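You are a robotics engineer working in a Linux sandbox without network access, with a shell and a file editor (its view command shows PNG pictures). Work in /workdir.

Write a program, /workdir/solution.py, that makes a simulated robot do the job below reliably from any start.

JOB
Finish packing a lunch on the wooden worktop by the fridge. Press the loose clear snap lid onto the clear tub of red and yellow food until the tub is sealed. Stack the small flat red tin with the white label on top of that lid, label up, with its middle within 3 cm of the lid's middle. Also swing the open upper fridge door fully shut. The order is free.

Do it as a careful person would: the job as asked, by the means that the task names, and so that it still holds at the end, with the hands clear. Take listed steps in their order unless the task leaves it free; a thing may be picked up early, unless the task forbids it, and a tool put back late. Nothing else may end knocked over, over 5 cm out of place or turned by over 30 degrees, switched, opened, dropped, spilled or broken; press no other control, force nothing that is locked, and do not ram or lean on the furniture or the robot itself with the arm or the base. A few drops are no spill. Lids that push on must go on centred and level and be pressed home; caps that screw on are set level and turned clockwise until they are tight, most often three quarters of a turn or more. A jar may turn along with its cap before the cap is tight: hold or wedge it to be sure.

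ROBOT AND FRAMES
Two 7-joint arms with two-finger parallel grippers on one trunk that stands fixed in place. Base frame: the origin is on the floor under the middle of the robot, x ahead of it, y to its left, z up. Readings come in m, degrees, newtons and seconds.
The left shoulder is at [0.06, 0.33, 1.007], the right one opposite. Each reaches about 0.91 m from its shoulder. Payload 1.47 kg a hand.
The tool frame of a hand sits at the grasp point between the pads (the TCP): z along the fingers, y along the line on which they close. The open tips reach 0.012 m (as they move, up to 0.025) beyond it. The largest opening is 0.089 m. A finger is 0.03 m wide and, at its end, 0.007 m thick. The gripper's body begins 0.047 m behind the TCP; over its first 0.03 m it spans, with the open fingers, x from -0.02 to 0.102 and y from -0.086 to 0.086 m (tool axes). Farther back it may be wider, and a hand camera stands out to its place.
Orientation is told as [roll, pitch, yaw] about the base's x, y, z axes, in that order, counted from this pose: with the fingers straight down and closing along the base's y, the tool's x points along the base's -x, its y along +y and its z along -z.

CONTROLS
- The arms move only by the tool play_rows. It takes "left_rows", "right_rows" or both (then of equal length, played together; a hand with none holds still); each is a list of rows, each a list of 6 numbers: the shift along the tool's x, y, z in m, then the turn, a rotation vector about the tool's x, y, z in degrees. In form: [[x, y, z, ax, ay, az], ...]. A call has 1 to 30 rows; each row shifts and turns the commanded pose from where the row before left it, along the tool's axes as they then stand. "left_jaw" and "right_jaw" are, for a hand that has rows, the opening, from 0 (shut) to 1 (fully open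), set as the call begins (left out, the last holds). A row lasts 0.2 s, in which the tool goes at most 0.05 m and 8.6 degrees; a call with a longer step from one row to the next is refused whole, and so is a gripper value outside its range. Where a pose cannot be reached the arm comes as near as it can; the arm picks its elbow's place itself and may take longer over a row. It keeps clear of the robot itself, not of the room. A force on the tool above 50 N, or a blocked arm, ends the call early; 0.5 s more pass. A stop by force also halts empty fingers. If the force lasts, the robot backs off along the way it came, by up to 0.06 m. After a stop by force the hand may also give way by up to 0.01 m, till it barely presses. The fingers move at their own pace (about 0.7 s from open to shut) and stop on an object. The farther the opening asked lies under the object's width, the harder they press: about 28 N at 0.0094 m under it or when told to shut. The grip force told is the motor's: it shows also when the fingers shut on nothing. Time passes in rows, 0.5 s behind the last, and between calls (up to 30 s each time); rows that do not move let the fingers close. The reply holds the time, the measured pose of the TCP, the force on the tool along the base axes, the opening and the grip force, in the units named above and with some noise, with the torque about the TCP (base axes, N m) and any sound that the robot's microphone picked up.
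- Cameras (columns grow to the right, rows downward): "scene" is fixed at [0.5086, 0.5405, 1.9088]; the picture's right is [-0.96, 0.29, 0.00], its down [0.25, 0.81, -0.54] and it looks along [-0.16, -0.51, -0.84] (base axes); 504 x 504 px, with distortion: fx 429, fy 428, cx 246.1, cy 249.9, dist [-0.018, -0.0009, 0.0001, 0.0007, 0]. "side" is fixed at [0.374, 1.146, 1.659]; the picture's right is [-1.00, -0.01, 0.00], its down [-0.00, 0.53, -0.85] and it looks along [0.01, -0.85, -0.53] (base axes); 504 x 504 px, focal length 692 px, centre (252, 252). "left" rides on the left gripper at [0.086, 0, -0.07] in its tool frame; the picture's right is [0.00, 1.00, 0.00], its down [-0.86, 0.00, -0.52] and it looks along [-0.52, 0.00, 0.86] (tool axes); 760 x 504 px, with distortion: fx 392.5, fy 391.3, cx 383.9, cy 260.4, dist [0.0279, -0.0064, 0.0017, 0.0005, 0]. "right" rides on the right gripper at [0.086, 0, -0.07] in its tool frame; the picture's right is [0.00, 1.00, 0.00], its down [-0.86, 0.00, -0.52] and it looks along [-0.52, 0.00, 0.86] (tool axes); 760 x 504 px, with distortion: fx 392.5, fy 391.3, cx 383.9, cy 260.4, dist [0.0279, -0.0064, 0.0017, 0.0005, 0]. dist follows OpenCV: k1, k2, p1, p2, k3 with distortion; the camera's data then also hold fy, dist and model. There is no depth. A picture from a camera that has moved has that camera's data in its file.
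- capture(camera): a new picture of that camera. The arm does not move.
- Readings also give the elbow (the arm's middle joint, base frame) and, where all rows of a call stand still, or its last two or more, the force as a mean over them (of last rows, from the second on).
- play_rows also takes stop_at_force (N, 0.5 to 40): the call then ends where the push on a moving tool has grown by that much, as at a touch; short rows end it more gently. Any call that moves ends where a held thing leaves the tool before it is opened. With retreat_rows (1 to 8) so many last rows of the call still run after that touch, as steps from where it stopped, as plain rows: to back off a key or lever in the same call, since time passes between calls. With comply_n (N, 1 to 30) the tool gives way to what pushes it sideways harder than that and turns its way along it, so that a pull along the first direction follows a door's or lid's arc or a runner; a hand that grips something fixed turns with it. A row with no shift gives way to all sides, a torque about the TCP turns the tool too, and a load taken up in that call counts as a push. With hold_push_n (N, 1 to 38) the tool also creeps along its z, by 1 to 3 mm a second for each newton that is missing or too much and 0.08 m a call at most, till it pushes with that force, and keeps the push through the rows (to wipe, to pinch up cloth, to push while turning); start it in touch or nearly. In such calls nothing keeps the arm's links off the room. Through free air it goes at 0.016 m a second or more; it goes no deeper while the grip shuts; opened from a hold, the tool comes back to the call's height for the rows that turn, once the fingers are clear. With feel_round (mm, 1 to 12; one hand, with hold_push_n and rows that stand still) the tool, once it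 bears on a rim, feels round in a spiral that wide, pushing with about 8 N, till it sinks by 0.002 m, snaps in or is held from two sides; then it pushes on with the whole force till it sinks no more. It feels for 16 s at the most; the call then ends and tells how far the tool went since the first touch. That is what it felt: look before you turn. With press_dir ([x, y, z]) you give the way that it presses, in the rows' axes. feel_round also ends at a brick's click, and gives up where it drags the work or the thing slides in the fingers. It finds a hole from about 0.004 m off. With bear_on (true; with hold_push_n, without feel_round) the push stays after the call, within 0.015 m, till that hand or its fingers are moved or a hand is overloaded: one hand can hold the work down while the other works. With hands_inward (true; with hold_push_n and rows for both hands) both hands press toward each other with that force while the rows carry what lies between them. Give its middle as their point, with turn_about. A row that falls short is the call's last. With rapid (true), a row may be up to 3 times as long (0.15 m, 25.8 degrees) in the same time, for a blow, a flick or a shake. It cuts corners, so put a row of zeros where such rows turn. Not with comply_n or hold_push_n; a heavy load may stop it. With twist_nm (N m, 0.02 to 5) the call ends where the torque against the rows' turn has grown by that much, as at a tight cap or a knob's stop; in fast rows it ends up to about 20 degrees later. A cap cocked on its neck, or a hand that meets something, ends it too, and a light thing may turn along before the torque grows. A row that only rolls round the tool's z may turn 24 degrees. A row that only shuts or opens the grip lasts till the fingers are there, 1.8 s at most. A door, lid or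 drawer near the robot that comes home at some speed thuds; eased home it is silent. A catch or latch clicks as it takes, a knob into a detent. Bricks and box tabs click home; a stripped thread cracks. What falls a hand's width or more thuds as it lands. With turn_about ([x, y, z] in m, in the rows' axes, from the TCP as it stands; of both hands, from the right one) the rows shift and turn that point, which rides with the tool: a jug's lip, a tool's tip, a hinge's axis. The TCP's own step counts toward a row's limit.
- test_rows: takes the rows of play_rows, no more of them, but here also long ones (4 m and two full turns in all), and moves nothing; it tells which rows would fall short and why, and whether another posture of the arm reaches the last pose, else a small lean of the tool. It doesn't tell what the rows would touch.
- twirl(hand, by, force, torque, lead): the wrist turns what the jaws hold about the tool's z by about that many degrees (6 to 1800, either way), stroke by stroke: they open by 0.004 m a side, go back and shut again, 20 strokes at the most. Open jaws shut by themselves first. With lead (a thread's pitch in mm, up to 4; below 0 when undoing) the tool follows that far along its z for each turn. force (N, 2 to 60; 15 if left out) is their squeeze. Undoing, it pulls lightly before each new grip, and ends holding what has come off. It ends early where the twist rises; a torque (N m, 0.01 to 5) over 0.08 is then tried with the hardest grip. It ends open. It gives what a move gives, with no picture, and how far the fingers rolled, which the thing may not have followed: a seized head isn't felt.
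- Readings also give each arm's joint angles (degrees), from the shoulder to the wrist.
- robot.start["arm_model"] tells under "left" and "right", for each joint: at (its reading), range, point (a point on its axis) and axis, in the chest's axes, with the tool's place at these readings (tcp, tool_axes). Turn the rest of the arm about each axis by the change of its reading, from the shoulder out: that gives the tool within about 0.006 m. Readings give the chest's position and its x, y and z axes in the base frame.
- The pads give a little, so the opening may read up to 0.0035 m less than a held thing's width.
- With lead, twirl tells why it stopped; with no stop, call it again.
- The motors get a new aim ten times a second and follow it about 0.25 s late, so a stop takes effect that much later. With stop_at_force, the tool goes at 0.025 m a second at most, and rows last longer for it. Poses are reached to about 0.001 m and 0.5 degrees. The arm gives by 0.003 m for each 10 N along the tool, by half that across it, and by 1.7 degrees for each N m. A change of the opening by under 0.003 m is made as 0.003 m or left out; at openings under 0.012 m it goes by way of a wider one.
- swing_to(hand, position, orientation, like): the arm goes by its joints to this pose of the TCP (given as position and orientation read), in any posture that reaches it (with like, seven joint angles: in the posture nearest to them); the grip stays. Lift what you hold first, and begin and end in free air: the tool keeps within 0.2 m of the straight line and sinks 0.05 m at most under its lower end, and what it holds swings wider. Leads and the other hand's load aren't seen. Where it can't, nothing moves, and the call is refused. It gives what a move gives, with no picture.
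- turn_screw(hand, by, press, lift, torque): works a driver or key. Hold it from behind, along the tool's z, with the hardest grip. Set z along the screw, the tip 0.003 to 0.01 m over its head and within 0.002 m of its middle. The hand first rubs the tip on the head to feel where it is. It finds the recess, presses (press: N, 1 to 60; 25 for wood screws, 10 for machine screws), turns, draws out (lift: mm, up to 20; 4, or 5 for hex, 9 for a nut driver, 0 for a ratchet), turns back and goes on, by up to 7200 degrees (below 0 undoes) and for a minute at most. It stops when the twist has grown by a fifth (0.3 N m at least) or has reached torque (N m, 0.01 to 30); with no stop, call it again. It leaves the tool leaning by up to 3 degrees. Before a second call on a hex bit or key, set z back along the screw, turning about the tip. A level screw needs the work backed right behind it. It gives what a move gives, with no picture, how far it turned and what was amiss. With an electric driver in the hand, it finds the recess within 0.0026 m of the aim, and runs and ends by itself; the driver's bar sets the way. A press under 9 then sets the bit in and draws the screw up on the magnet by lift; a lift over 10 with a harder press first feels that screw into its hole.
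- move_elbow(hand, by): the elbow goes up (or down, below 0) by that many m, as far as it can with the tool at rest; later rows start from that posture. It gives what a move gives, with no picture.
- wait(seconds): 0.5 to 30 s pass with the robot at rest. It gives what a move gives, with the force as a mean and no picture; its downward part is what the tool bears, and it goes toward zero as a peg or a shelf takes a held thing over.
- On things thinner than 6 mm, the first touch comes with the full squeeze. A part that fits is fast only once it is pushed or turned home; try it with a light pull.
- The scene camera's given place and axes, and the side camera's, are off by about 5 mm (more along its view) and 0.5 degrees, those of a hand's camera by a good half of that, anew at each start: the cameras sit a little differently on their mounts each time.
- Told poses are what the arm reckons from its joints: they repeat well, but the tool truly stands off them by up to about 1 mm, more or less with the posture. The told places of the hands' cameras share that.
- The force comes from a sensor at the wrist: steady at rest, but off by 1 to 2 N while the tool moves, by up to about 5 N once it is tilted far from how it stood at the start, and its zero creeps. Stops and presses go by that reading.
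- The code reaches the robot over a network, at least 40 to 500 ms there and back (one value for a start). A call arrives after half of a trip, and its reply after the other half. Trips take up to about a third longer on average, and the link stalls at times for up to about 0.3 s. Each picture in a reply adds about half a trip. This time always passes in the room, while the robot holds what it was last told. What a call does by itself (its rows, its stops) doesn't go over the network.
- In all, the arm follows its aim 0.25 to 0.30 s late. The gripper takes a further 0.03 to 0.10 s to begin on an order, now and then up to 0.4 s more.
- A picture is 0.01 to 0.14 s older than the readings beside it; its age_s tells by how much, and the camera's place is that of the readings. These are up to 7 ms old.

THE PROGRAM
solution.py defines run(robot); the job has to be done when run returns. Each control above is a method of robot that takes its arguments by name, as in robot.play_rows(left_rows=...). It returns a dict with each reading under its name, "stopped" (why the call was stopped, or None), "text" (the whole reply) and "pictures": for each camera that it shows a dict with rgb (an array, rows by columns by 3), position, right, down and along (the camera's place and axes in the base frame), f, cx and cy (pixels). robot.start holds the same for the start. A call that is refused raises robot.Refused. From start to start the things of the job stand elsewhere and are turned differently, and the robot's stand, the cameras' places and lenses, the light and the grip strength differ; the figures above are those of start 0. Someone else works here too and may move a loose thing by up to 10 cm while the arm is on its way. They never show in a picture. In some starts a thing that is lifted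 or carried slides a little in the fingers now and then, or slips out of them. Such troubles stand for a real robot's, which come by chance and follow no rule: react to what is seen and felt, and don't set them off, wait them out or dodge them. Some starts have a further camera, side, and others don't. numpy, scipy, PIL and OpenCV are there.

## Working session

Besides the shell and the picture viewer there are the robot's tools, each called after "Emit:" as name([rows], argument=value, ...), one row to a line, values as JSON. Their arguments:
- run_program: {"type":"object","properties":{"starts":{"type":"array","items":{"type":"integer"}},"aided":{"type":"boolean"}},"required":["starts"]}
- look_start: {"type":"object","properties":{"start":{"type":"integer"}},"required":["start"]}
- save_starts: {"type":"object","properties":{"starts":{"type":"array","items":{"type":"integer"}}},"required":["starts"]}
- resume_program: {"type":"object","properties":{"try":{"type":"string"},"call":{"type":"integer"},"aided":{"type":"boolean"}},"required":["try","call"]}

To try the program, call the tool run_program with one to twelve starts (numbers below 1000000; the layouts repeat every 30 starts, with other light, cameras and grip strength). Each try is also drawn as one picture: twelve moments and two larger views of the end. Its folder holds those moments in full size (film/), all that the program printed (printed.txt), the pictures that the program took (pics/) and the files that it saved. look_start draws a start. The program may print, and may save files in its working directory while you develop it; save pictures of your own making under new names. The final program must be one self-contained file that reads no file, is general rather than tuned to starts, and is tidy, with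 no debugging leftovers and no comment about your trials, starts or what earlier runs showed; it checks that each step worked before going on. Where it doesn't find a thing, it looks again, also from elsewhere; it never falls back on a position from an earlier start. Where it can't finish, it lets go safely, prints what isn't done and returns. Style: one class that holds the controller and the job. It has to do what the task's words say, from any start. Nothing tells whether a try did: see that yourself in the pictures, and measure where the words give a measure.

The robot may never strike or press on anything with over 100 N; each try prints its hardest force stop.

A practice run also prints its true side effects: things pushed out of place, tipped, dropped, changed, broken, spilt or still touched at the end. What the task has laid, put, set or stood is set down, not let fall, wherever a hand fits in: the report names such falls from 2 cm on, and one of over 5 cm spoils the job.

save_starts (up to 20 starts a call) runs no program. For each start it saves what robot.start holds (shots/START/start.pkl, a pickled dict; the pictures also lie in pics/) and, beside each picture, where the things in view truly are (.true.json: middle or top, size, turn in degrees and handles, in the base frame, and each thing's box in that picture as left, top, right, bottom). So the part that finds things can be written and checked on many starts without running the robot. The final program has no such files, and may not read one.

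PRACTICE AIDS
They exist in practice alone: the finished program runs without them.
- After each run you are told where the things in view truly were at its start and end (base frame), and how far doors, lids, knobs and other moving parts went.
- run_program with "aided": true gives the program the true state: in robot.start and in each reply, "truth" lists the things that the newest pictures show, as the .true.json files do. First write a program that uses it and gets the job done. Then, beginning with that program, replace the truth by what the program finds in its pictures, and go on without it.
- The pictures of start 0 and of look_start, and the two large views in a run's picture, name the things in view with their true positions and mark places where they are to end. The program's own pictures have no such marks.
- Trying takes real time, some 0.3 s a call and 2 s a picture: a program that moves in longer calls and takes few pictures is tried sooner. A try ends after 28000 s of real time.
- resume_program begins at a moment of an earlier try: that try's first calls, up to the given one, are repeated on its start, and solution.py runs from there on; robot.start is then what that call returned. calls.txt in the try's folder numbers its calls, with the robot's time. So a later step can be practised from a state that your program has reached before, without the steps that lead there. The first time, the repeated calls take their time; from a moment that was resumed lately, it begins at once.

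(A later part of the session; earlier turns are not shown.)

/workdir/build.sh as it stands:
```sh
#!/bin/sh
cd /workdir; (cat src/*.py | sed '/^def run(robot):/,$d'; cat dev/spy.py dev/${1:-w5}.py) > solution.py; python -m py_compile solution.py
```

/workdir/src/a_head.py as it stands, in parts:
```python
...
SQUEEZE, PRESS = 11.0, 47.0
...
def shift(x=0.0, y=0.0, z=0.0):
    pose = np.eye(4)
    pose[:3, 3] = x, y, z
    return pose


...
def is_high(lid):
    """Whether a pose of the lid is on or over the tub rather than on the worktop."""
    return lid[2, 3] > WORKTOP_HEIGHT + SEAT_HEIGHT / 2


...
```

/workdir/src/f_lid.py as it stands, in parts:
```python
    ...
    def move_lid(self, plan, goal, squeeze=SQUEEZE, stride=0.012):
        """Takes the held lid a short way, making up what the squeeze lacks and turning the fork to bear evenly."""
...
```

```bash
cd /workdir; cat src/e_look.py src/g_tin.py
```

```text
    # ------------------------------------------------------------- looking

    def look(self, spot, side, distance, slant):
        """A picture of a spot from the left hand, as a list: empty if no view near that one is reached.

        `side` is counted from the worktop's x axis.
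        """
        self.set_jaw("left", 0)
        side += yaw_of(self.worktop)
        views = [self.viewpoint(spot, side + aside, distance + back, slant + steeper)
                 for back in (0, 0.05) for steeper in (0, -12, 12) for aside in (0, 25, -25, 50, -50)]
        return [self.capture("left")] if self.travel("left", *views) else []

    def see_worktop(self, pictures, middle, reach):
        """Keeps the worktop's pose, with its x axis away from the robot, if pictures show it; tells whether they do."""
        pose, score = self.search("worktop", pictures, middle, reach)
        if score > LEAST_SCORE["worktop"]:
            self.worktop = pose if pose[:2, 0] @ pose[:2, 3] > 0 else pose @ turn("z", 180)
        return score > LEAST_SCORE["worktop"]

    def find_worktop(self):
        """Finds the worktop roughly, turning the left hand's camera if need be."""
        pictures = []
        for _ in range(3):
            pictures += self.glance("left")
            if self.see_worktop(pictures, [0.5, 0.1, WORKTOP_HEIGHT], 0.4):
                return
            self.move({"left": [shift(-0.05, 0, 0.02) @ self.pose("left") @ turn("z", -35)]})
        raise Setback("the worktop was not found")

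    def covered(self):
        """Whether the lid lies on the tub."""
        lid = self.things.get("lid")
        return lid is not None and is_level(lid) and is_high(lid)

    def note(self, **poses):
        """Keeps where things are; a covered tub goes with its lid."""
        self.things.update(poses)
        if self.covered():
            self.things["tub"] = shift(z=WORKTOP_HEIGHT - self.things["lid"][2, 3]) @ self.things["lid"]

    def find_leaning_lid(self, pictures):
        """The best pose and score for the lid with one edge on the worktop and the other on something.

        Among so many poses one fits a level lid well, too; so the score is marked down.
        """
        rough, _ = self.search("lid", pictures, self.worktop[:3, 3] + SEAT_HEIGHT / 2 * UP, 0.36, trust=0.3)
        pose, score = best_of(self.search("lid", pictures, [*rough[:2, 3], WORKTOP_HEIGHT + 0.075 * heading(tilt)[1]],
                                          0.04, trust=0.6, tilt=turn("z", side) @ turn("y", tilt))
                              for tilt in (12, 24, 36) for side in range(0, 360, 45))
        return pose, 0.8 * score

    def find_things(self, pictures):
        """Finds the things in pictures of the whole worktop, side by side or stacked; tells whether it found all."""
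        middle = self.worktop[:3, 3]
        found = {name: self.search(name, pictures, middle, 0.36) for name in ("lid", "tub", "roll", "caddy")}
        if self.lid_handled:
            on_tub = self.search("lid", pictures, middle + SEAT_HEIGHT * UP, 0.36, trust=0.6)
            found["lid"] = best_of([found["lid"], on_tub, self.find_leaning_lid(pictures)])
            if found["lid"] is on_tub:
                found["tub"] = on_tub
        found = {name: pose for name, (pose, score) in found.items() if score > LEAST_SCORE[name]}
        self.note(**found)
        sharp = {name: pose for name, pose in found.items() if name == "lid" or name == "tub" and not self.covered()}
        poses, _ = self.refine(dict(sharp, worktop=self.worktop), pictures, "left")
        self.worktop = poses.pop("worktop")
        self.note(**poses)
        self.align_scene(poses, pictures)
        places = [(middle, 0.36)]
        if "lid" in self.things:
            places.append((apply(self.things["lid"], [0, 0, SIZE["lid"][2]]), 0.07))
        tin, score = best_of(self.search("tin", pictures, *place) for place in places)
        if score > LEAST_SCORE["tin"]:
            self.note(tin=tin)
        return len(found) == 4 and score > LEAST_SCORE["tin"]

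    def align_scene(self, poses, pictures):
        """Corrects the scene camera's mount, so that it shows things where the hand's pictures do."""
        scene = self.capture("scene")
        seen, score = self.search("worktop", [scene], self.worktop[:3, 3], 0.04)
        if score > LEAST_SCORE["worktop"]:
            eye = shift(*(self.worktop - seen)[:3, 3]) @ self.camera_pose(scene)
            self.mount["scene"] = step_between(self.camera_pose(scene, np.zeros(6)), eye)
            self.refine(dict(poses, worktop=self.worktop), pictures + [scene], "scene")

    def survey(self):
        """Looks over the whole worktop, and again from elsewhere if a thing is missing."""
        if self.door_angle is not None:
            self.park("right")
        seen = False
        for views in SURVEY_VIEWS:
            pictures = [picture for x, y, side, slant in views
                        for picture in self.look(apply(self.worktop, [x, y, 0]), side, 0.40, slant)]
            if pictures and self.see_worktop(pictures, self.worktop[:3, 3], 0.15):
                seen, self.surveyed = True, self.find_things(pictures)
                if self.surveyed:
                    return
        if not seen:
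            self.worktop = None
            raise Setback("the worktop is not where it seemed to be")

    def measure(self, *names):
        """Measures things exactly, each from close by and from two sides."""
        for sides in ((0, 240), (0, 240), (120, 300)):
            close_ups = {}
            for name in names:
                if name not in self.things:
                    raise Setback(f"the {name} was not found")
                spot = self.things[name][:3, 3] + OUTLINE[name][3] * UP
                close_ups[name] = [picture for side in sides for picture in self.look(spot, side, 0.22, 6)]
                sides = sides[::-1]
            seen = {name: self.find_again(name, close_ups[name]) for name in names}
            if any(pose is None for pose in seen.values()):
                break
            if all(seen[name] is self.things[name] for name in names):
                seen, confirmed = self.refine(seen, sum(close_ups.values(), []), "left")
                if min(confirmed.values()) > 0.5:
                    return self.note(**seen)
            self.note(**seen)
        raise Setback(f"the {' or the '.join(names)} could not be measured")

    def find_again(self, name, pictures, within=0.012):
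        """A thing's pose as pictures show it: the noted one itself if they agree with it, None if they show none."""
        was = self.things[name]
        pose, score = self.search(name, pictures, was[:3, 3], 0.12, trust=0.3 if name == "tin" else 0.6)
        if (score > 0.1 and np.linalg.norm(pose[:2, 3] - was[:2, 3]) < within
                and abs(wrap(yaw_of(pose) - yaw_of(was), 180)) < 8):
            return was
        return pose if score > LEAST_SCORE[name] else None

    def expect(self, name, pictures, within=0.012):
        """Makes sure, just before a thing is touched, that it has not been moved."""
        if self.find_again(name, pictures, within) is not self.things[name] and self.doubt(name):
            raise Setback(f"the {name} is no longer where it was")

    def doubt(self, name):
        """Whether to heed a sign that a thing has gone: not if it was measured again right there after the last."""
        was, self.doubted[name] = self.doubted.get(name), self.things[name]
        return was is None or np.linalg.norm(was[:2, 3] - self.things[name][:2, 3]) > 0.006

    # ------------------------------------------------------------ the door

    def see_door(self, views):
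        """The angle at which the door's pale lower edge stands out from the dark floor; None if it is at most ajar."""
        angles = np.arange(AJAR, 80, 0.5)
        points = [[(DOOR_WIDTH - back, -0.035, DOOR_BOTTOM + height) for back in np.linspace(0.02, 0.14, 10)]
                  for height in (0.033, 0.011, -0.011, -0.033)]
        points = np.array([apply(self.door_frame(angle), points) for angle in angles])
        spot = apply(self.door_frame(25), [DOOR_WIDTH, 0, DOOR_BOTTOM + 0.06])
        for picture in (picture for view in views for picture in self.look(spot, *view)):
            light = self.sample(picture, picture["log"].mean(2), points)
            contrast = np.nan_to_num(light[:, :2].min(1) - light[:, 2:].max(1))
            contrast = np.clip(contrast, -0.5, 0.8).mean(1)
            if contrast.max() > 0.15:
                return float(angles[contrast > 0.8 * contrast.max()].mean())
        return None

    def door_path(self, angles):
        """The right hand's poses with its fingertips on the door's outer face at these angles."""
        ways = list(itertools.product((48, 58, 38), (175, 160, 190), (0, 180)))
        holds = [tool_pose([0, 0, 0, *(lean * heading(side)), side + camera]) @ shift(z=-tip_reach(0) - 0.006)
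                 for lean, side, camera in ways]
        level = turn("z", yaw_of(self.worktop))
        spots = [shift(*apply(self.door_frame(angle), [0.535, DOOR_FACE, 0.24])) @ level for angle in angles]
        paths = np.array(spots)[None] @ np.array(holds)[:, None]
        postures, able = self.postures("right", paths)
        for path, body in zip(paths[able], self.body("right", postures, 0)[able, :, :-FINGER_SPHERES]):
            if min(self.room_gap(spheres, [block(self.door_frame(angle), spans) for spans in DOOR])
                   for spheres, angle in zip(body, angles)) > 0.005:
                return list(path)
        raise Setback("the door's outer face is out of reach")

    def shut_door(self):
        self.door_angle = self.see_door(DOOR_VIEWS) or AJAR
        path = self.door_path(np.r_[np.linspace(self.door_angle + 5, 5, 10), -1.5])
        self.set_jaw("right", 0)
        if not self.travel("right", path[0]):
            raise Setback("no way leads round the door")
        self.heard = ""
        self.move({"right": path[1:-1]}, stride=0.015)
        for force in (10, 25, 40):
            self.move({"right": path[-1:]}, stride=0.004, stop_at_force=force)
            if "click" in self.heard:
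                break
        tip = apply(np.linalg.inv(self.door_frame(0)) @ self.pose("right"), [0, 0, tip_reach(0)])
        home = "click" in self.heard or tip[1] < DOOR_FACE + 0.012
        self.move({"right": [path[-2], path[-3]]}, stride=0.02)
        self.door_angle = 0.0
        self.park("right")
        if not home or self.see_door(DOOR_VIEWS[:1]):
            raise Setback("the door did not stay shut")

    def park(self, *hands):
        """Takes hands to places before their shoulders, out of each other's way."""
        for hand in hands:
            x, y, _ = self.arms[hand]["point"][1]
            self.travel(hand, *[tool_pose([x + ahead, y + aside * SIDE[hand], 1.17, 0, 0, side])
                                for ahead, aside in ((0.3, 0), (0.3, 0.1), (0.25, -0.1)) for side in (90, 270)])

    # ------------------------------------------------------------- the tin

    @staticmethod
    def astride_tin(quarter, lean):
        """A hand's pose with its fingers low on two sides of the tin, counted from the tin's foot."""
        width = SIZE["tin"][1 - quarter % 2]
        pose = turn("z", 90 * quarter) @ tool_pose([0, 0, 0, lean, 0, 0])
        pads = apply(pose, [0, 0, tip_reach(width) - 0.01])
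        return shift(-pads[0], -pads[1], 0.004 - apply(pose, fingertips(width))[:, 2].min()) @ pose

    def plan_tin(self):
        """The best hand and hold for taking the tin onto the lid."""
        tin = self.things["tin"]
        middle = apply(self.things["lid"], [0, 0, SIZE["lid"][2]])
        boxes = self.obstacles(without=("worktop", "tin"))
        leans, spins = (0, 12, -12, 24, -24, 36, -36), (0, 30, -30, 60, -60)
        carries = [[raised(tin), tin @ shift(z=0.02), tin, raised(tin)] + between(raised(tin), raised(end), 5) + [end]
                   for end in (flat(*middle, yaw_of(tin) + spin) for spin in spins)]
        best, best_merit = None, -np.inf
        for hand, quarter in itertools.product(HANDS, range(4)):
            width = SIZE["tin"][1 - quarter % 2]
            holds = np.array([self.astride_tin(quarter, lean) for lean in leans])
            paths = np.concatenate(np.array(carries)[None] @ holds[:, None, None])
            postures, able = self.postures(hand, paths)
            body = self.body(hand, postures, width + TIN_PLAY)
            gap = np.min([self.room_gap(body[:, :-1], boxes).min(1),
                          self.own_gap(hand, body).min(1) + 0.01,
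                          self.room_gap(body[:, :, :-FINGER_SPHERES], self.obstacles()).min(1)], axis=0)
            effort = np.add.outer(1.5e-4 * np.abs(leans), 1e-5 * np.abs(spins)).ravel()
            effort += 0.002 * (quarter % 2) + 0.003 * (hand == "right")
            merit = np.where(able & (gap > -0.004), np.minimum(gap, 0.012) - effort, -np.inf)
            if merit.max() > best_merit:
                lean, spin = divmod(merit.argmax(), len(spins))
                best = dict(hand=hand, width=width, hold=holds[lean], yaw=yaw_of(tin) + spins[spin])
                best_merit = merit.max()
        if best is None:
            raise Setback("no way was found to take the tin")
        return best

    def holds_tin(self, plan):
        return abs(self.state[plan["hand"] + "_opening"] - plan["width"]) < 0.005

    def take_tin(self, plan):
        hand, tin = plan["hand"], self.things["tin"]
        self.park(HANDS[hand == "left"])
        self.set_jaw(hand, plan["width"] + TIN_PLAY)
        if not self.travel(hand, raised(tin) @ plan["hold"]):
            raise Setback(f"the {hand} hand cannot get to the tin")
        self.expect("tin", [self.capture(hand)], within=0.006)
        self.move({hand: [tin @ shift(z=0.035) @ plan["hold"]]}, stride=0.015)
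        if self.move({hand: [tin @ plan["hold"]]}, stride=0.005, stop_at_force=5):
            raise Setback("the fingers met something beside the tin")
        self.move({hand: [self.pose(hand)]}, jaws={hand: plan["width"] - 0.012}, rest=5)
        if not self.holds_tin(plan):
            raise Setback("the tin was not caught")

    def bring_tin_over(self, plan, place):
        """Raises the held tin and carries it level until it hangs over a place."""
        hand = plan["hand"]
        lifted = raised(self.pose(hand) @ np.linalg.inv(plan["hold"]))
        for poses in ([lifted], between(lifted, raised(place), 5)):
            stopped = self.move({hand: [pose @ plan["hold"] for pose in poses]}, stride=0.015)
            if stopped or not self.holds_tin(plan):
                raise Setback("the tin slipped out")

    def carry_tin(self, plan):
        """Takes the held tin over the lid's middle, following the lid if it is moved; or back, if the lid is lost."""
        for _ in range(3):
            place = flat(*apply(self.things["lid"], [0, 0, SIZE["lid"][2]]), plan["yaw"])
            self.bring_tin_over(plan, place)
            lid = self.find_again("lid", self.glance(plan["hand"]), within=0.016)
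            if lid is self.things["lid"] or lid is None and not self.doubt("lid"):
                return place
            if lid is None:
                break
            self.note(lid=lid)
        self.bring_tin_over(plan, self.things["tin"])
        raise Setback("the tub is no longer where it was")

    def release_tin(self, plan):
        """Sets the tin down, if it is still held, opens the hand and raises it."""
        hand = plan["hand"]
        if self.holds_tin(plan):
            self.lower(hand, 0, (self.pose(hand) @ np.linalg.inv(plan["hold"]))[2, 3] - WORKTOP_HEIGHT + 0.003)
        self.set_jaw(hand, plan["width"] + TIN_PLAY)
        self.move({hand: [shift(z=0.06) @ self.pose(hand)]}, stride=0.012)

    def tin_stacked(self):
        lid, tin = self.things["lid"], self.things["tin"]
        return tin[2, 3] > lid[2, 3] and np.linalg.norm(tin[:2, 3] - lid[:2, 3]) < 0.02

    def stack_tin(self):
        if not self.covered():
            raise Setback("the sealed tub was not found")
        self.measure("lid", "tin")
        if not self.tin_stacked():
            plan = self.plan_tin()
            try:
                self.take_tin(plan)
                self.note(tin=self.carry_tin(plan))
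            finally:
                self.release_tin(plan)
            self.park("right")
        self.measure("tin", "lid")
        if not self.tin_stacked():
            raise Setback("the tin is not in the lid's middle")

    # ------------------------------------------------------------- the job

    def attempt(self, task, step, tries):
        """Runs a step until it works, looking everything over again after each setback."""
        for left in reversed(range(tries)):
            try:
                if self.worktop is None:
                    self.find_worktop()
                if not self.surveyed:
                    self.survey()
                step()
                return True
            except (Setback, self.robot.Refused) as trouble:
                self.surveyed = False
                print(f"{'Setback' if left else 'NOT DONE'} ({task}): {trouble}")
        return False

    def run(self):
        self.attempt("shut the fridge door", self.shut_door, 3)
        if self.attempt("seal the tub", self.seal_tub, 7):
            self.attempt("stack the tin", self.stack_tin, 5)
        else:
            print("NOT DONE (stack the tin): the tub is not sealed")
        self.attempt("take the hands clear", lambda: self.park(*HANDS), 2)


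def run(robot):
    LunchPacker(robot).run()
```

```bash
cd /workdir; cat src/f_lid.py; cat dev/w5.py; cat dev/spy.py; cat dev/lg.sh dev/ev.sh
```

```text
    # ------------------------------------------------------------- the lid

    @staticmethod
    def beside_lid(hand, lean, camera):
        """A hand's pose with its fingertips on the middle of the lid's side, counted from there."""
        pose = tool_pose([0, 0, 0, *lean, camera])
        tips = apply(pose, fingertips(LID_JAWS[hand]))
        rise = 0.002 - tips[:, 2].min()
        low = tips[tips[:, 2] + rise < 0.008]
        outward = SIDE[hand] * low[:, 0]
        touch = low[outward < outward.min() + 0.0005].mean(0)
        return shift(-touch[0], -touch[1], rise) @ pose

    def rate_carry(self, start, end, half, ways=LID_WAYS):
        """The best hold for taking the lid from one pose to another, and its merit.

        The poses' x axes point from the right hand to the left, `half` away.
        """
        carry = [raised(start), start, start, raised(start), *between(raised(start), raised(end), 8), end, end, raised(end)]
        apart = np.zeros(len(carry))
        apart[[0, 1, -2, -1]] = 0.007
        things = self.obstacles(without=("worktop", "lid", "tub"))
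        tub = self.obstacles(only="tub")
        beside_tub = [not is_high(pose) for pose in carry]
        choices = {}
        for hand in HANDS:
            holds = np.array([self.beside_lid(hand, *way) for way in ways[hand]])
            sides = np.array([pose @ shift(SIDE[hand] * (half + gap)) for pose, gap in zip(carry, apart)])
            paths = sides[None] @ holds[:, None]
            postures, able = self.postures(hand, paths)
            if not able.any():
                return None, -np.inf
            body = self.body(hand, postures[able], LID_JAWS[hand])
            gap = np.min([self.room_gap(body, things), self.own_gap(hand, body) + 0.01,
                          np.where(beside_tub, self.room_gap(body, tub), 1),
                          self.room_gap(body[:, :, :-FINGER_SPHERES], self.obstacles(only="worktop"))], axis=0).min(1)
            usable = list(itertools.compress(ways[hand], able))
            effort = np.abs([lean for lean, _ in usable]) @ ([8e-4, 0] if hand == "left" else [0.5e-4, 2e-4])
            choices[hand] = usable, holds[able], body, gap, effort
        (*_, body_l, gap_l, effort_l), (*_, body_r, gap_r, effort_r) = choices.values()
        gap = np.minimum(self.body_gap(body_l[:, None], body_r[None]).min(2) + 0.008, np.minimum.outer(gap_l, gap_r))
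        merit = np.where(gap > 0, np.minimum(gap, 0.015) - np.add.outer(effort_l, effort_r), -np.inf)
        best = dict(zip(HANDS, np.unravel_index(merit.argmax(), merit.shape)))
        plan = dict(start=start, at=start, end=end, half=half,
                    ways={hand: [choices[hand][0][best[hand]]] for hand in HANDS},
                    holds={hand: choices[hand][1][best[hand]] for hand in HANDS})
        return plan, merit.max()

    def plan_carry(self, lid, end):
        """The best way to carry the lid between two poses, by its ends or by its sides."""
        best = None, -np.inf
        for quarter, flip in itertools.product(range(4), (0, 180)):
            first, last = lid @ turn("z", 90 * quarter), end @ turn("z", 90 * quarter + flip)
            if all(abs(wrap(yaw_of(pose) - 70)) < 100 for pose in (first, last)):
                plan, merit = self.rate_carry(first, last, SIZE["lid"][quarter % 2] / 2)
                merit -= 2e-5 * abs(wrap(yaw_of(last) - yaw_of(first)))
                best = best_of([best, (plan, merit)])
        return best

    def crowding(self, lid):
        """How many spots of the lid, lying at a pose, would be off the worktop or close to another thing."""
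        spots = apply(lid, np.mgrid[-0.085:0.085:7j, -0.057:0.057:5j, 0.005:0.005:1j].reshape(3, -1).T)
        spheres = np.insert(spots, 3, 0.02, axis=1)[:, None]
        return np.sum(~self.over_worktop(spots) | (self.room_gap(spheres, self.obstacles(without=("worktop", "lid")), 0) < 0))

    def plan_stopover(self):
        """The best carry to a free place nearby from which the tub is well within reach, and its merit."""
        lid, seat = self.things["lid"], self.things["tub"] @ shift(z=SEAT_HEIGHT)
        places = [self.worktop @ flat(*numbers)
                  for numbers in self.random.uniform([-0.13, -0.2, 0, 0], [0.1, 0.24, 0, 180], (1000, 4))]
        places = sorted(itertools.filterfalse(self.crowding, places), key=lambda place: np.linalg.norm(place[:2, 3] - lid[:2, 3]))
        best = None, -np.inf
        for place in places[:60]:
            plan, merit = self.plan_carry(lid, place)
            if merit > best[1]:
                best = best_of([best, (plan, min(merit, self.plan_carry(place, seat)[1]))])
            if best[1] > 0.007:
                break
        return best

    def place_to_put_back(self, plan):
        """The free place nearest to the held lid's start at which the hands can set it down."""
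        for offset in itertools.starmap(shift, NEARBY):
            if not self.crowding(offset @ self.things["lid"]):
                if self.rate_carry(plan["at"], offset @ plan["start"], plan["half"], plan["ways"])[1] > -0.005:
                    return offset @ plan["start"]
        return plan["start"]

    def plan_slide(self):
        """The shortest slide to a free place where both hands can take the lid."""
        lid = self.things["lid"]
        for offset in itertools.starmap(shift, NEARBY[1:]):
            way = between(lid, offset @ lid, 5)
            if (not self.crowding(way[-1]) and max(map(self.crowding, way)) <= self.crowding(lid)
                    and self.plan_carry(way[-1], way[-1])[1] > 0):
                return offset
        raise Setback("no way was found to get at the lid")

    def lid_hands(self, plan, poses, apart=0.0):
        """Both hands' poses for the lid's poses."""
        return {hand: [pose @ shift(SIDE[hand] * (plan["half"] + apart)) @ plan["holds"][hand] for pose in poses]
                for hand in HANDS}

    def squeeze(self):
        """How hard the hands press toward each other."""
        line = self.pose("left")[:3, 3] - self.pose("right")[:3, 3]
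        return (self.force("left") - self.force("right")) @ line / np.linalg.norm(line) / 2

    def move_lid(self, plan, goal, squeeze=SQUEEZE, stride=0.012):
        """Takes the held lid a short way, making up what the squeeze lacks and turning the fork to bear evenly."""
        poses = between(plan["at"], goal, 2)
        due = {hand: pose for hand, (pose,) in self.lid_hands(plan, [plan["at"]]).items()}
        errors = {hand: (self.pose(hand) - due[hand])[:3, 3] @ plan["at"][:3, 0] for hand in HANDS}
        slack = errors["right"] - errors["left"]
        if abs(slack) > 0.006 or self.squeeze() - plan["idle"] < 1.5:
            raise Setback("the lid slipped out")
        roll = step_between(due["left"], self.pose("left"))[5] - TWIST_GIVE * self.state["left_wrist_torque"][2]
        paths = self.lid_hands(plan, poses, GIVE * (self.squeeze() - plan["idle"] - squeeze))
        paths["left"] = [pose @ turn("z", roll) for pose in paths["left"]]
        paths["right"] = [shift(*(slack * lid[:3, 0])) @ pose for lid, pose in zip(poses, paths["right"])]
        if self.move(paths, stride=stride, rest=2):
            raise Setback("the lid met something on its way")
        plan["at"] = goal

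    def take_lid(self, plan):
        """Brings the fingertips down on both sides of the lid and squeezes it between them."""
        start = plan["start"]
        self.move(self.lid_hands(plan, [start @ shift(z=0.02)], 0.007), stride=0.02)
        stopped = self.move(self.lid_hands(plan, [start], 0.007), stride=0.005, stop_at_force=5)
        if stopped and is_high(start):      # the tub's rim stands out beside a lid that lies askew
            plan["holds"] = {hand: shift(z=0.0035 * (hand in stopped)) @ hold for hand, hold in plan["holds"].items()}
            stopped = self.move(self.lid_hands(plan, [start], 0.007), stride=0.005, stop_at_force=5)
        if stopped:
            raise Setback("the fingers met something beside the lid")
        plan["idle"] = self.squeeze()
        self.move(self.lid_hands(plan, [start], 0.002), stride=0.003)
        still = [[0.0] * 6] * 10
        self.call("play_rows", left_rows=still, right_rows=still, hands_inward=True, hold_push_n=SQUEEZE)
        self.call("wait", seconds=0.5)
        # The fork's fingers tell where the lid now lies along the line of the squeeze.
        pushed = (np.linalg.inv(start) @ self.pose("left"))[0, 3] - plan["holds"]["left"][0, 3] - plan["half"]
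        span = (np.linalg.inv(start) @ (self.pose("left") - self.pose("right")))[0, 3]
        span -= (plan["holds"]["left"] - plan["holds"]["right"])[0, 3]
        if self.squeeze() - plan["idle"] < SQUEEZE / 2 or abs(span - 2 * plan["half"]) > 0.007:
            raise Setback("the lid was not caught between the hands")
        plan["start"] = plan["at"] = start @ shift(pushed)
        plan["holds"] = {hand: np.linalg.inv(plan["at"] @ shift(SIDE[hand] * plan["half"])) @ self.pose(hand)
                         for hand in HANDS}

    def bring_lid_over(self, plan, place):
        """Raises the held lid, carries it level and lowers it to just above a place.

        The squeeze is eased on the way down, so that the lid will not spring aside when it is let go.
        """
        lifted, over = raised(plan["at"]), raised(place)
        count = max(np.linalg.norm(over[:2, 3] - lifted[:2, 3]) / 0.04, abs(wrap(yaw_of(over) - yaw_of(lifted))) / 9)
        for pose in between(plan["at"], lifted, 2) + between(lifted, over, int(count) + 1):
            self.move_lid(plan, pose)
        for height, share in ((0.022, 0.7), (0.009, 0.5)):
            self.move_lid(plan, shift(z=height) @ place, share * SQUEEZE, stride=0.008)

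    def release_lid(self, plan):
        """Takes any weight off the lid, parts the hands and raises them."""
        for _ in range(4):
            if max(self.force(hand)[2] for hand in HANDS) < 3:
                break
            self.move({hand: [shift(z=0.0015) @ self.pose(hand)] for hand in HANDS}, rest=2)
        line = np.r_[heading(yaw_of(plan["at"])), 0]
        apart = 0.006 + GIVE * max(self.squeeze(), 0)
        self.move({hand: [shift(*(SIDE[hand] * apart * line)) @ self.pose(hand)] for hand in HANDS}, stride=0.003)
        self.move({hand: [shift(z=0.05) @ self.pose(hand)] for hand in HANDS}, stride=0.015)

    def tub_below(self, pictures):
        """Whether pictures show the tub right under the lid; if not, its place is noted."""
        moved = self.food_shift(pictures)
        if not moved.any() or not self.doubt("tub"):
            return True
        self.things["tub"] = shift(*moved) @ self.things["tub"]
        return False

    def carry_lid(self, plan):
        """Carries out a plan; if the tub has gone from under the lid, the lid is put back."""
        self.park("right")
        for hand, (ready,) in self.lid_hands(plan, [raised(plan["start"])], 0.007).items():
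            self.set_jaw(hand, LID_JAWS[hand])
            if not self.travel(hand, ready):
                raise Setback(f"the {hand} hand cannot get to the lid")
        self.expect("lid", self.glance(*HANDS))
        self.lid_handled = True
        try:
            self.take_lid(plan)
            end = plan["end"]
            self.bring_lid_over(plan, end)
            if is_high(end) and not self.tub_below(self.glance(*HANDS)):
                end = self.place_to_put_back(plan)
                self.bring_lid_over(plan, end)
            self.move_lid(plan, shift(z=0.004 if is_high(end) else 0.001) @ end, SQUEEZE / 2, stride=0.004)
            self.note(lid=end @ turn("z", 90 * (plan["half"] < SIZE["lid"][0] / 2)))
        finally:
            self.release_lid(plan)
        self.park("right")

    def point_at(self, spot, sides):
        """Holds the shut left hand upright, its fingertips 0.05 over a spot and its camera on one of these sides."""
        self.set_jaw("left", 0)
        if not self.travel("left", *[tool_pose([*(spot + (tip_reach(0) + 0.05) * UP), 0, 0, side]) for side in sides]):
            raise Setback("the left hand cannot get over the lid")

    def point_at_lid(self):
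        lid = self.things["lid"]
        self.point_at(apply(lid, [0, 0, SIZE["lid"][2]]), yaw_of(lid) + np.array([0, 180, 90, 270]))

    def slide_lid(self):
        """Drags a lid that the hands cannot get at to a free place."""
        slide = self.plan_slide()
        self.point_at_lid()
        if self.lower("left", 0.035, 0.025):
            self.move({"left": [self.pose("left")] * 6 + [slide @ self.pose("left")]}, stride=0.003, hold_push_n=3)

    def topple_lid(self):
        """Pushes a leaning lid off what bears it, by its high edge, the fingertips passing just over that thing."""
        lid = self.things["lid"]
        side = np.degrees(np.arctan2(lid[1, 2], lid[0, 2]))
        downhill = np.r_[heading(side), 0]
        reach = np.abs(downhill @ lid[:3, :2]) @ SIZE["lid"][:2] / 2 + 0.02
        way = np.linspace(lid[:3, 3] - reach * downhill, lid[:3, 3] + 0.01 * downhill, 10)
        way[:, 2] = WORKTOP_HEIGHT
        height = max(SIZE[name][2] if self.room_gap(np.insert(way, 3, 0.02, axis=1), self.obstacles(only=name), 0) < 0
                     else SIZE["lid"][2] for name in self.things)
        self.point_at(way[0] + (height + 0.003) * UP, (side + 90, side - 90))
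        if not self.lower("left", 0, 0.05):
            self.move({"left": [shift(*(way[-1] - way[0])) @ self.pose("left")]}, stride=0.004, stop_at_force=6)

    def felt_lid_level(self):
        """How high the lid's lower edge is, while the left fingertips lie on the lid."""
        return self.pose("left")[2, 3] - tip_reach(0) - SIZE["lid"][2]

    def rub_lid(self):
        """Slides the lid round under the fingertips, ever wider, until it has sunk into its seat."""
        middle = self.pose("left")
        radii = (0, 0.0025, 0.004, 0.0055, 0.007, 0.0085, 0.01)
        for inner, outer in zip(radii, radii[1:]):
            middle[2, 3] = self.pose("left")[2, 3]
            lap = [shift(*(radius * heading(30 * k))) @ middle for k, radius in enumerate(np.linspace(inner, outer, 13))]
            self.move({"left": lap[1:]}, hold_push_n=3, rest=2)
            if self.felt_lid_level() < WORKTOP_HEIGHT + SEAT_HEIGHT + 0.0005:
                return

    def push_lid(self, idle):
        """Pushes ever harder till the lid snaps, giving way to sideways forces, then eases off the same way."""
        pushed = np.zeros(3)
        for _ in range(16):
            force = self.force("left") - idle
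            if "snap" in self.heard or force[2] > PRESS - 1:
                break
            step = GIVE * np.r_[0.75 * force[:2], -1.1 * min(PRESS - force[2], 9)]
            pushed += step
            if self.move({"left": [shift(*step) @ self.pose("left")]}, rest=2):
                break
        self.move({"left": [shift(*-pushed) @ self.pose("left")]}, stride=0.004)

    def aim_at_lid(self):
        """Holds the left fingertips over the lid's middle; tells whether the lid lies fair on the tub."""
        self.measure("lid")
        self.point_at_lid()
        pictures = self.glance("left")
        self.expect("lid", pictures)
        return self.tub_below(pictures)

    def press_lid(self):
        """Seats the lid on the tub's rim and presses it home; tells whether it snapped on."""
        idle, self.heard = self.force("left"), ""
        touched = self.lower("left", 0.035, 0.025)
        if touched:
            self.rub_lid()
            self.things["lid"][2, 3] = self.felt_lid_level() + 0.0005
            self.push_lid(idle)
        self.move({"left": [shift(z=0.05) @ self.pose("left")]}, stride=0.01)
        if not touched:
            raise Setback("the lid was not under the finger")
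        return "snap" in self.heard

    def plan_to_tub(self):
        """The next carry for the lid: onto the tub, or to a better place first; None if there is none."""
        self.measure("lid", "tub")
        plan, merit = self.plan_carry(self.things["lid"], self.things["tub"] @ shift(z=SEAT_HEIGHT))
        if merit < 0:
            plan, merit = best_of([(plan, merit), self.plan_stopover()])
        return plan if merit > -np.inf else None

    def put_lid_on(self):
        for _ in range(6):
            if self.covered():
                return
            if "lid" in self.things and not is_level(self.things["lid"]):
                self.topple_lid()
            elif plan := self.plan_to_tub():
                self.carry_lid(plan)
                continue
            else:
                self.slide_lid()
            self.move({"left": [shift(z=0.08) @ self.pose("left")]}, stride=0.015)
            self.survey()
        if not self.covered():
            raise Setback("the lid did not get onto the tub")

    def seal_tub(self):
        """Lays the lid on and presses it home; a lid that lies askew is taken off for another try."""
        if self.covered():      # the tub has not been measured since, so any sign counts
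            self.doubted.pop("tub", None)
        self.put_lid_on()
        if self.aim_at_lid():
            if self.press_lid():
                return
            self.measure("lid")
        plan, merit = self.plan_stopover()
        if merit > -np.inf:
            self.carry_lid(plan)
        raise Setback("the lid did not go on")
def run(robot):
    r,s=spy(robot); t0=time.time()
    old=s.plan_tin
    def pt():
        q=old(); r.note('   # tin plan',q['hand'],q['width'],tool_numbers(q['hold'])[3:].round()); return q
    s.plan_tin=pt
    try: s.run()
    finally:
        r.note('END real %.0f s'%(time.time()-t0))
        pickle.dump(dict(start=dict(robot.start),log=r.log,truth=r.T),open('data.pkl','wb'))


import pickle,time,traceback
class Spy:
    def __init__(s,robot): s.r=robot; s.start=robot.start; s.Refused=robot.Refused; s.log=[]; s.T={t['name']:t for t in robot.start.get('truth') or []}; s.f=open('log.txt','w'); s.n=0; s.p=None
    def note(s,*a): print(*a,file=s.f,flush=True)
    def __getattr__(s,k):
        def f(**a):
            import sys
            who='>'.join(x.name for x in traceback.extract_stack()[:-1] if x.name not in ('call','run','f','<module>','<listcomp>','wrapped') and x.filename==traceback.extract_stack()[-1].filename)
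            s.n+=1
            try: o=getattr(s.r,k)(**a)
            except s.Refused as e: s.note(s.n,who,k,'REFUSED',e); raise
            for t in o.get('truth') or []: s.T[t['name']]=t
            if k=='capture':
                c=a['camera']; p=dict(o['pictures'][c]); p['rgb']=cv2.imencode('.png',p['rgb'])[1]
                p.update(camera=c,tag=who,n=s.n,joints={h:s.p.joints(h) for h in HANDS},opening={h:s.p.state[h+'_opening'] for h in HANDS},grip={h:s.p.state[h+'_grasp_force'] for h in HANDS},tool={h:s.p.pose(h) for h in HANDS},truth=dict(s.T),things=dict(s.p.things),worktop=s.p.worktop,mount=dict(s.p.mount)); s.log.append(p)
                s.note(s.n,who,c,*['%s %s %s t%s %s'%(n,t['centre'],t.get('yaw'),t.get('tilt'),t.get('foot_top_z')) for n,t in s.T.items() if n in ('lid','food tub','tea tin')])
            else:
                hs=[h for h in HANDS if h+'_rows' in a or a.get('hand')==h or k=='wait']
                s.note(s.n,'t%.0f'%o['t'],who,k,{x:y for x,y in a.items() if x in('stop_at_force','hold_push_n')} or '',*['%s %s F%s o%.4f'%(h[0],o[h+'_position'],o[h+'_contact_force'],o[h+'_opening']) for h in hs],o['stopped'] or '',o.get('heard') or '', ('dq %.0f'%np.abs(np.array(o[a['hand']+'_joint angles'])-a['like']).max()) if k=='swing_to' else '')
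            return o
        return f
def spy(robot):
    np.set_printoptions(precision=4,suppress=True,linewidth=200)
    r=Spy(robot); s=LunchPacker(r); r.p=s
    def wrapf(name,show):
        old=getattr(s,name)
        def wrapped(*a,**k):
            v=old(*a,**k); r.note('   #',name,show(a,v)); return v
        setattr(s,name,wrapped)
    wrapf('search',lambda a,v:'%s %s %.1f score %.2f'%(a[0],v[0][:3,3],yaw_of(v[0]),v[1]))
    wrapf('refine',lambda a,v:' '.join('%s %s %.1f c%.2f'%(n,p[:3,3],yaw_of(p),v[1][n]) for n,p in v[0].items()))
    wrapf('see_door',lambda a,v:v)
    old=s.carry_lid
    def wrapped(p): r.note('   # plan half',p['half'],'psi %.0f>%.0f'%(yaw_of(p['start']),yaw_of(p['end'])),p['end'][:3,3],*[tool_numbers(p['holds'][h])[3:].round() for h in HANDS]); return old(p)
    s.carry_lid=wrapped
    return r,s
TN={'lid':'lid','tub':'food tub','tin':'tea tin','roll':'bin bag roll','caddy':'caddy lid'}
def from_truth(r,s):
    s.capture('scene'); T=r.T; piv=T['fridge door']['pivot']
    s.worktop=flat(piv[0],piv[1],.9,45)@shift(-HINGE[0],-HINGE[1]); s.door_angle=T['fridge door']['now']
    s.things={n:flat(*T[TN[n]]['centre'][:2],T[TN[n]]['foot_top_z'][0] if n=='lid' else .9,T[TN[n]]['yaw']) for n in TN if TN[n] in T}
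#!/bin/sh
# lg.sh run from to : compact log without swings
awk -v a=$2 -v b=$3 '{ if ($1 ~ /^[0-9]+$/) n=$1; if (n>=a && n<=b) print }' /workdir/runs/$1/log.txt | grep -v 'swing_to  *[lr] .*o0.[0-9]*   dq' | sed 's/attempt>//; s/seal_tub>//; s/stack_tin>//; s/carry_lid>//; s/>move play_rows//; s/food tub/tub/; s/tea tin/tin/; s/ \[0.9, 0.9[0-9]*\]//g; s/, /,/g; s/stopped in row/STOP/; s/>capture//; s/: the force on the tool changed.*//' | cut -c1-${4:-170}
#!/bin/sh
# ev.sh run : one line per event, with the truth whenever it has changed
python - $1 <<'P'
import sys,re
last=None; lastop=None
for l in open('/workdir/runs/%s/log.txt'%sys.argv[1]):
    l=l.rstrip(); w=l.split()
    if not w: continue
    if l.startswith('   #'):
        if w[1] in('plan','DROP'): print(l[:110])
        continue
    m=re.search(r'food tub (\[.*?\]) (\S+) t(\d+).* lid (\[.*?\]) (\S+) t(\d+)',l)
    if m:
        k=m.groups()
        if k!=last and 'tub_below' not in l: print('      %s tub %s %s lid %s %s t%s'%(w[0],k[0][:-8]+']',k[1],k[3],k[4],k[5]))
        last=k
    op=re.findall(r'survey|take_lid|release_lid|topple_lid|slide_lid|rub_lid|push_lid|take_tin|release_tin|shut_door',l)
    if op and op[-1]!=lastop and 'swing' not in l: lastop=op[-1]; print(w[0],lastop,end=' ')
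    if 'snap' in l: print('SNAP',end=' ')
print()
P
```

```bash
cd /workdir; cat runs/051_start256/printed.txt; grep -n "take_tin\|tin plan\|release_tin" runs/051_start256/log.txt | cut -c1-260 | head -40
```

```text
Setback (stack the tin): the tin was not caught
129:   # tin plan left 0.066 [ 0. 12. 90.]
130:105 t188 attempt>stack_tin>take_tin>park>travel>take_route>swing swing_to  r [0.3596, -0.3299, 1.1703] F[0.1, -0.1, 0.2] o0.0000   dq 1
131:106 t190 attempt>stack_tin>take_tin>set_jaw>move play_rows  l [0.6357, 0.1286, 1.0507] F[0.4, 0.2, 0.5] o0.0781   
132:107 t193 attempt>stack_tin>take_tin>travel>take_route>swing swing_to  l [0.6487, 0.1399, 1.0315] F[-0.1, -0.3, -0.1] o0.0781   dq 1
133:108 t195 attempt>stack_tin>take_tin>travel>take_route>swing swing_to  l [0.6606, 0.1551, 1.0115] F[0.2, 0.5, 0.6] o0.0781   dq 1
134:109 attempt>stack_tin>take_tin>capture left food tub [0.489, 0.265, 0.927] -145.0 t0 [0.9, 0.953] tea tin [0.663, 0.156, 0.913] 157.0 t0 [0.9, 0.926] lid [0.489, 0.265, 0.952] 34.0 t0 [0.947, 0.957]
136:110 t198 attempt>stack_tin>take_tin>move play_rows  l [0.6602, 0.1528, 0.9613] F[0.0, 0.4, 0.1] o0.0781   
137:111 t200 attempt>stack_tin>take_tin>move play_rows {'stop_at_force': 5} l [0.6607, 0.154, 0.9266] F[0.2, -0.2, 0.4] o0.0781   
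138:112 t202 attempt>stack_tin>take_tin>move play_rows  l [0.6607, 0.154, 0.9267] F[0.6, 0.1, 0.4] o0.0539   
139:113 t204 attempt>stack_tin>release_tin>set_jaw>move play_rows  l [0.6607, 0.154, 0.9267] F[0.2, 0.0, 0.5] o0.0781   
140:114 t206 attempt>stack_tin>release_tin>move play_rows  l [0.6604, 0.1542, 0.9876] F[0.3, 0.3, 0.2] o0.0781   
200:   # tin plan left 0.046 [ -0.  -0. 180.]
201:135 t252 attempt>stack_tin>take_tin>park>travel>take_route>swing swing_to  r [0.3598, -0.3303, 1.17] F[-0.1, -0.4, 0.2] o0.0000   dq 1
202:136 t254 attempt>stack_tin>take_tin>set_jaw>move play_rows  l [0.6026, 0.0733, 1.0504] F[0.0, 0.3, 0.4] o0.0581   
203:137 t256 attempt>stack_tin>take_tin>travel>take_route>swing swing_to  l [0.6301, 0.1019, 1.0123] F[0.2, 0.3, 0.5] o0.0581   dq 2
204:138 attempt>stack_tin>take_tin>capture left food tub [0.489, 0.265, 0.927] -145.0 t0 [0.9, 0.953] tea tin [0.63, 0.101, 0.913] 160.0 t0 [0.9, 0.926] lid [0.489, 0.265, 0.952] 34.0 t0 [0.947, 0.957]
206:139 t259 attempt>stack_tin>take_tin>move play_rows  l [0.63, 0.102, 0.962] F[0.3, 0.0, 0.2] o0.0581   
207:140 t261 attempt>stack_tin>take_tin>move play_rows {'stop_at_force': 5} l [0.6302, 0.102, 0.9273] F[0.0, 0.1, 0.0] o0.0581   
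208:141 t263 attempt>stack_tin>take_tin>move play_rows  l [0.6302, 0.102, 0.9275] F[0.2, -0.1, 0.6] o0.0460   
214:146 t273 attempt>stack_tin>release_tin>lower>move play_rows {'stop_at_force': 3} l [0.4899, 0.264, 0.9907] F[0.2, 0.1, 0.6] o0.0460 stopped in row 7 (left hand): the force on the tool changed by as much as was asked; the commanded pose now lies on the row'
215:147 t275 attempt>stack_tin>release_tin>set_jaw>move play_rows  l [0.4899, 0.264, 0.9907] F[0.1, 0.2, 0.1] o0.0581   
216:148 t276 attempt>stack_tin>release_tin>move play_rows  l [0.4894, 0.2642, 1.0512] F[0.4, 0.1, -0.1] o0.0581   
```

```bash
cd /workdir; cat dev/w15.py; cat dev/t54.py; cat dev/t53.py
```

```text
def run(robot):
    r,s=spy(robot); from_truth(r,s); rng=np.random.default_rng(int(1e4*abs(robot.start['left_position'][2])))
    def true():
        s.capture('left'); T=r.T
        return [flat(*T[TN[n]]['centre'][:2],T[TN[n]]['foot_top_z'][0],T[TN[n]]['yaw']) for n in ('lid','tub')]+[T['lid']['centre'][2],T['lid']['tilt']]
    s.door_angle=35.; out=open('res.txt','w')
    plan,m=s.plan_carry(s.things['lid'],s.things['tub']@shift(z=SEAT_HEIGHT))
    s.park('right')
    for hand,(ready,) in s.lid_hands(plan,[raised(plan['start'])],0.007).items():
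        s.set_jaw(hand,LID_JAWS[hand]); assert s.travel(hand,ready)
    q=np.linalg.inv(s.things['tub']@shift(z=SEAT_HEIGHT))@plan['end']; q=turn('z',90*round(yaw_of(q)/90))
    ql=turn('z',90*round(yaw_of(np.linalg.inv(s.things['lid'])@plan['start'])/90))
    t0=s.things['tub']; seated=False
    for k in range(NCYC):
        h=H[k%len(H)]
        try:
            s.take_lid(plan)
            end=t0@flat(*rng.normal(0,0.0005,2),SEAT_HEIGHT,rng.normal(0,.3))@q
            if k==0: s.bring_lid_over(plan,end)
            else: s.move_lid(plan,shift(z=0.010)@end,SQUEEZE*0.6,stride=0.006)
            s.move_lid(plan,shift(z=h)@end,SQUEEZE/2,stride=0.004 if h>.003 else 0.002)
            F=[s.force(x)[2] for x in HANDS]; err=''
        except Setback as e: err=str(e); F=[0,0]
        n0=r.n; s.release_lid(plan)
        l2,t2,z2,tl2=true(); d=lambda a,b:1000*np.hypot(*(a-b)[:2,3])
        print(n0,'h %.1f F %.1f %.1f tub %.1f %.0f off %.1f z %.3f t%d'%(h*1000,*F,d(t2,t0),wrap(yaw_of(t2)-yaw_of(t0)),d(l2,t2),z2,tl2),s.heard,err,file=out,flush=True)
        if d(l2,t2)>25 or z2<.95: break
        s.things['tub']=t0=t2; l2[2,3]=.9+SEAT_HEIGHT; s.things['lid']=l2
        st=l2@ql; plan,m=s.rate_carry(st,st,plan['half'],plan['ways'])
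        if plan is None: break
NCYC=30; H=[0.004,0.0]
import glob,sys,numpy as np,collections
D=collections.defaultdict(list)
for f in sorted(sum([glob.glob('runs/'+a+'/res.txt') for a in sys.argv[1:]],[])):
    for l in open(f):
        w=l.split()
        if len(w)>14: print(f[5:17],l.strip()); continue
        D[w[2]].append((float(w[7]),float(w[8]),float(w[10]),float(w[12]),max(float(w[4]),float(w[5])),f[5:17]+':'+w[0]))
for h,v in D.items():
    a=np.array([x[:5] for x in v]); print('h',h,'n',len(a),'seated %.2f'%(a[:,3]<.9545).mean(),'tub pct',np.percentile(a[:,0],[50,75,90]).round(1),'F max',a[:,4].max(),'top',[(x[0],x[1],x[5]) for x in sorted(v,reverse=True)[:6]])
# tub displacement across the release of the lid
import re,glob,sys,numpy as np
out=[]
for f in sorted(sum([glob.glob('runs/'+a+'/log.txt') for a in sys.argv[1:]],[])):
    last=None; rel=False
    for l in open(f):
        if 'release_lid' in l: rel=True
        m=re.search(r'food tub (\[.*?\]) (\S+) t(\d+).* lid (\[.*?\]) (\S+) t(\d+)',l)
        if m:
            k=[eval(x) for x in m.groups()]
            if rel and last and last[3][2]>0.955 and np.hypot(*np.subtract(last[3],last[0])[:2])<.01:
                d=np.hypot(*np.subtract(k[0],last[0])[:2])*1000
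                out.append((d,k[1]-last[1],f.split('/')[1],np.hypot(*np.subtract(last[3],last[0])[:2])*1000,(last[4]-last[1]+90)%180-90,np.hypot(*np.subtract(k[3],k[0])[:2])*1000,k[3][2],k[5]))
            rel=False; last=k
print(len(out),np.percentile([o[0] for o in out],[25,50,75,90]).round(1))
for o in sorted(out,reverse=True)[:22]: print('moved %.1f mm %.0f deg  %s before: off %.1f %.0f  after: off %.1f z %.3f t%d'%o)
```

```bash
cd /workdir; cp -r src src_ctx8; python - <<'P'
import re
p='src/f_lid.py'; s=open(p).read()
old="self.move_lid(plan, shift(z=0.004 if is_high(end) else 0.001) @ end, SQUEEZE / 2, stride=0.004)"
assert old in s
s=s.replace(old,"self.move_lid(plan, shift(z=0.0005) @ end, SQUEEZE / 2, stride=0.002)")
open(p,'w').write(s)
P
./build.sh w5
```

```text
(no output)
```

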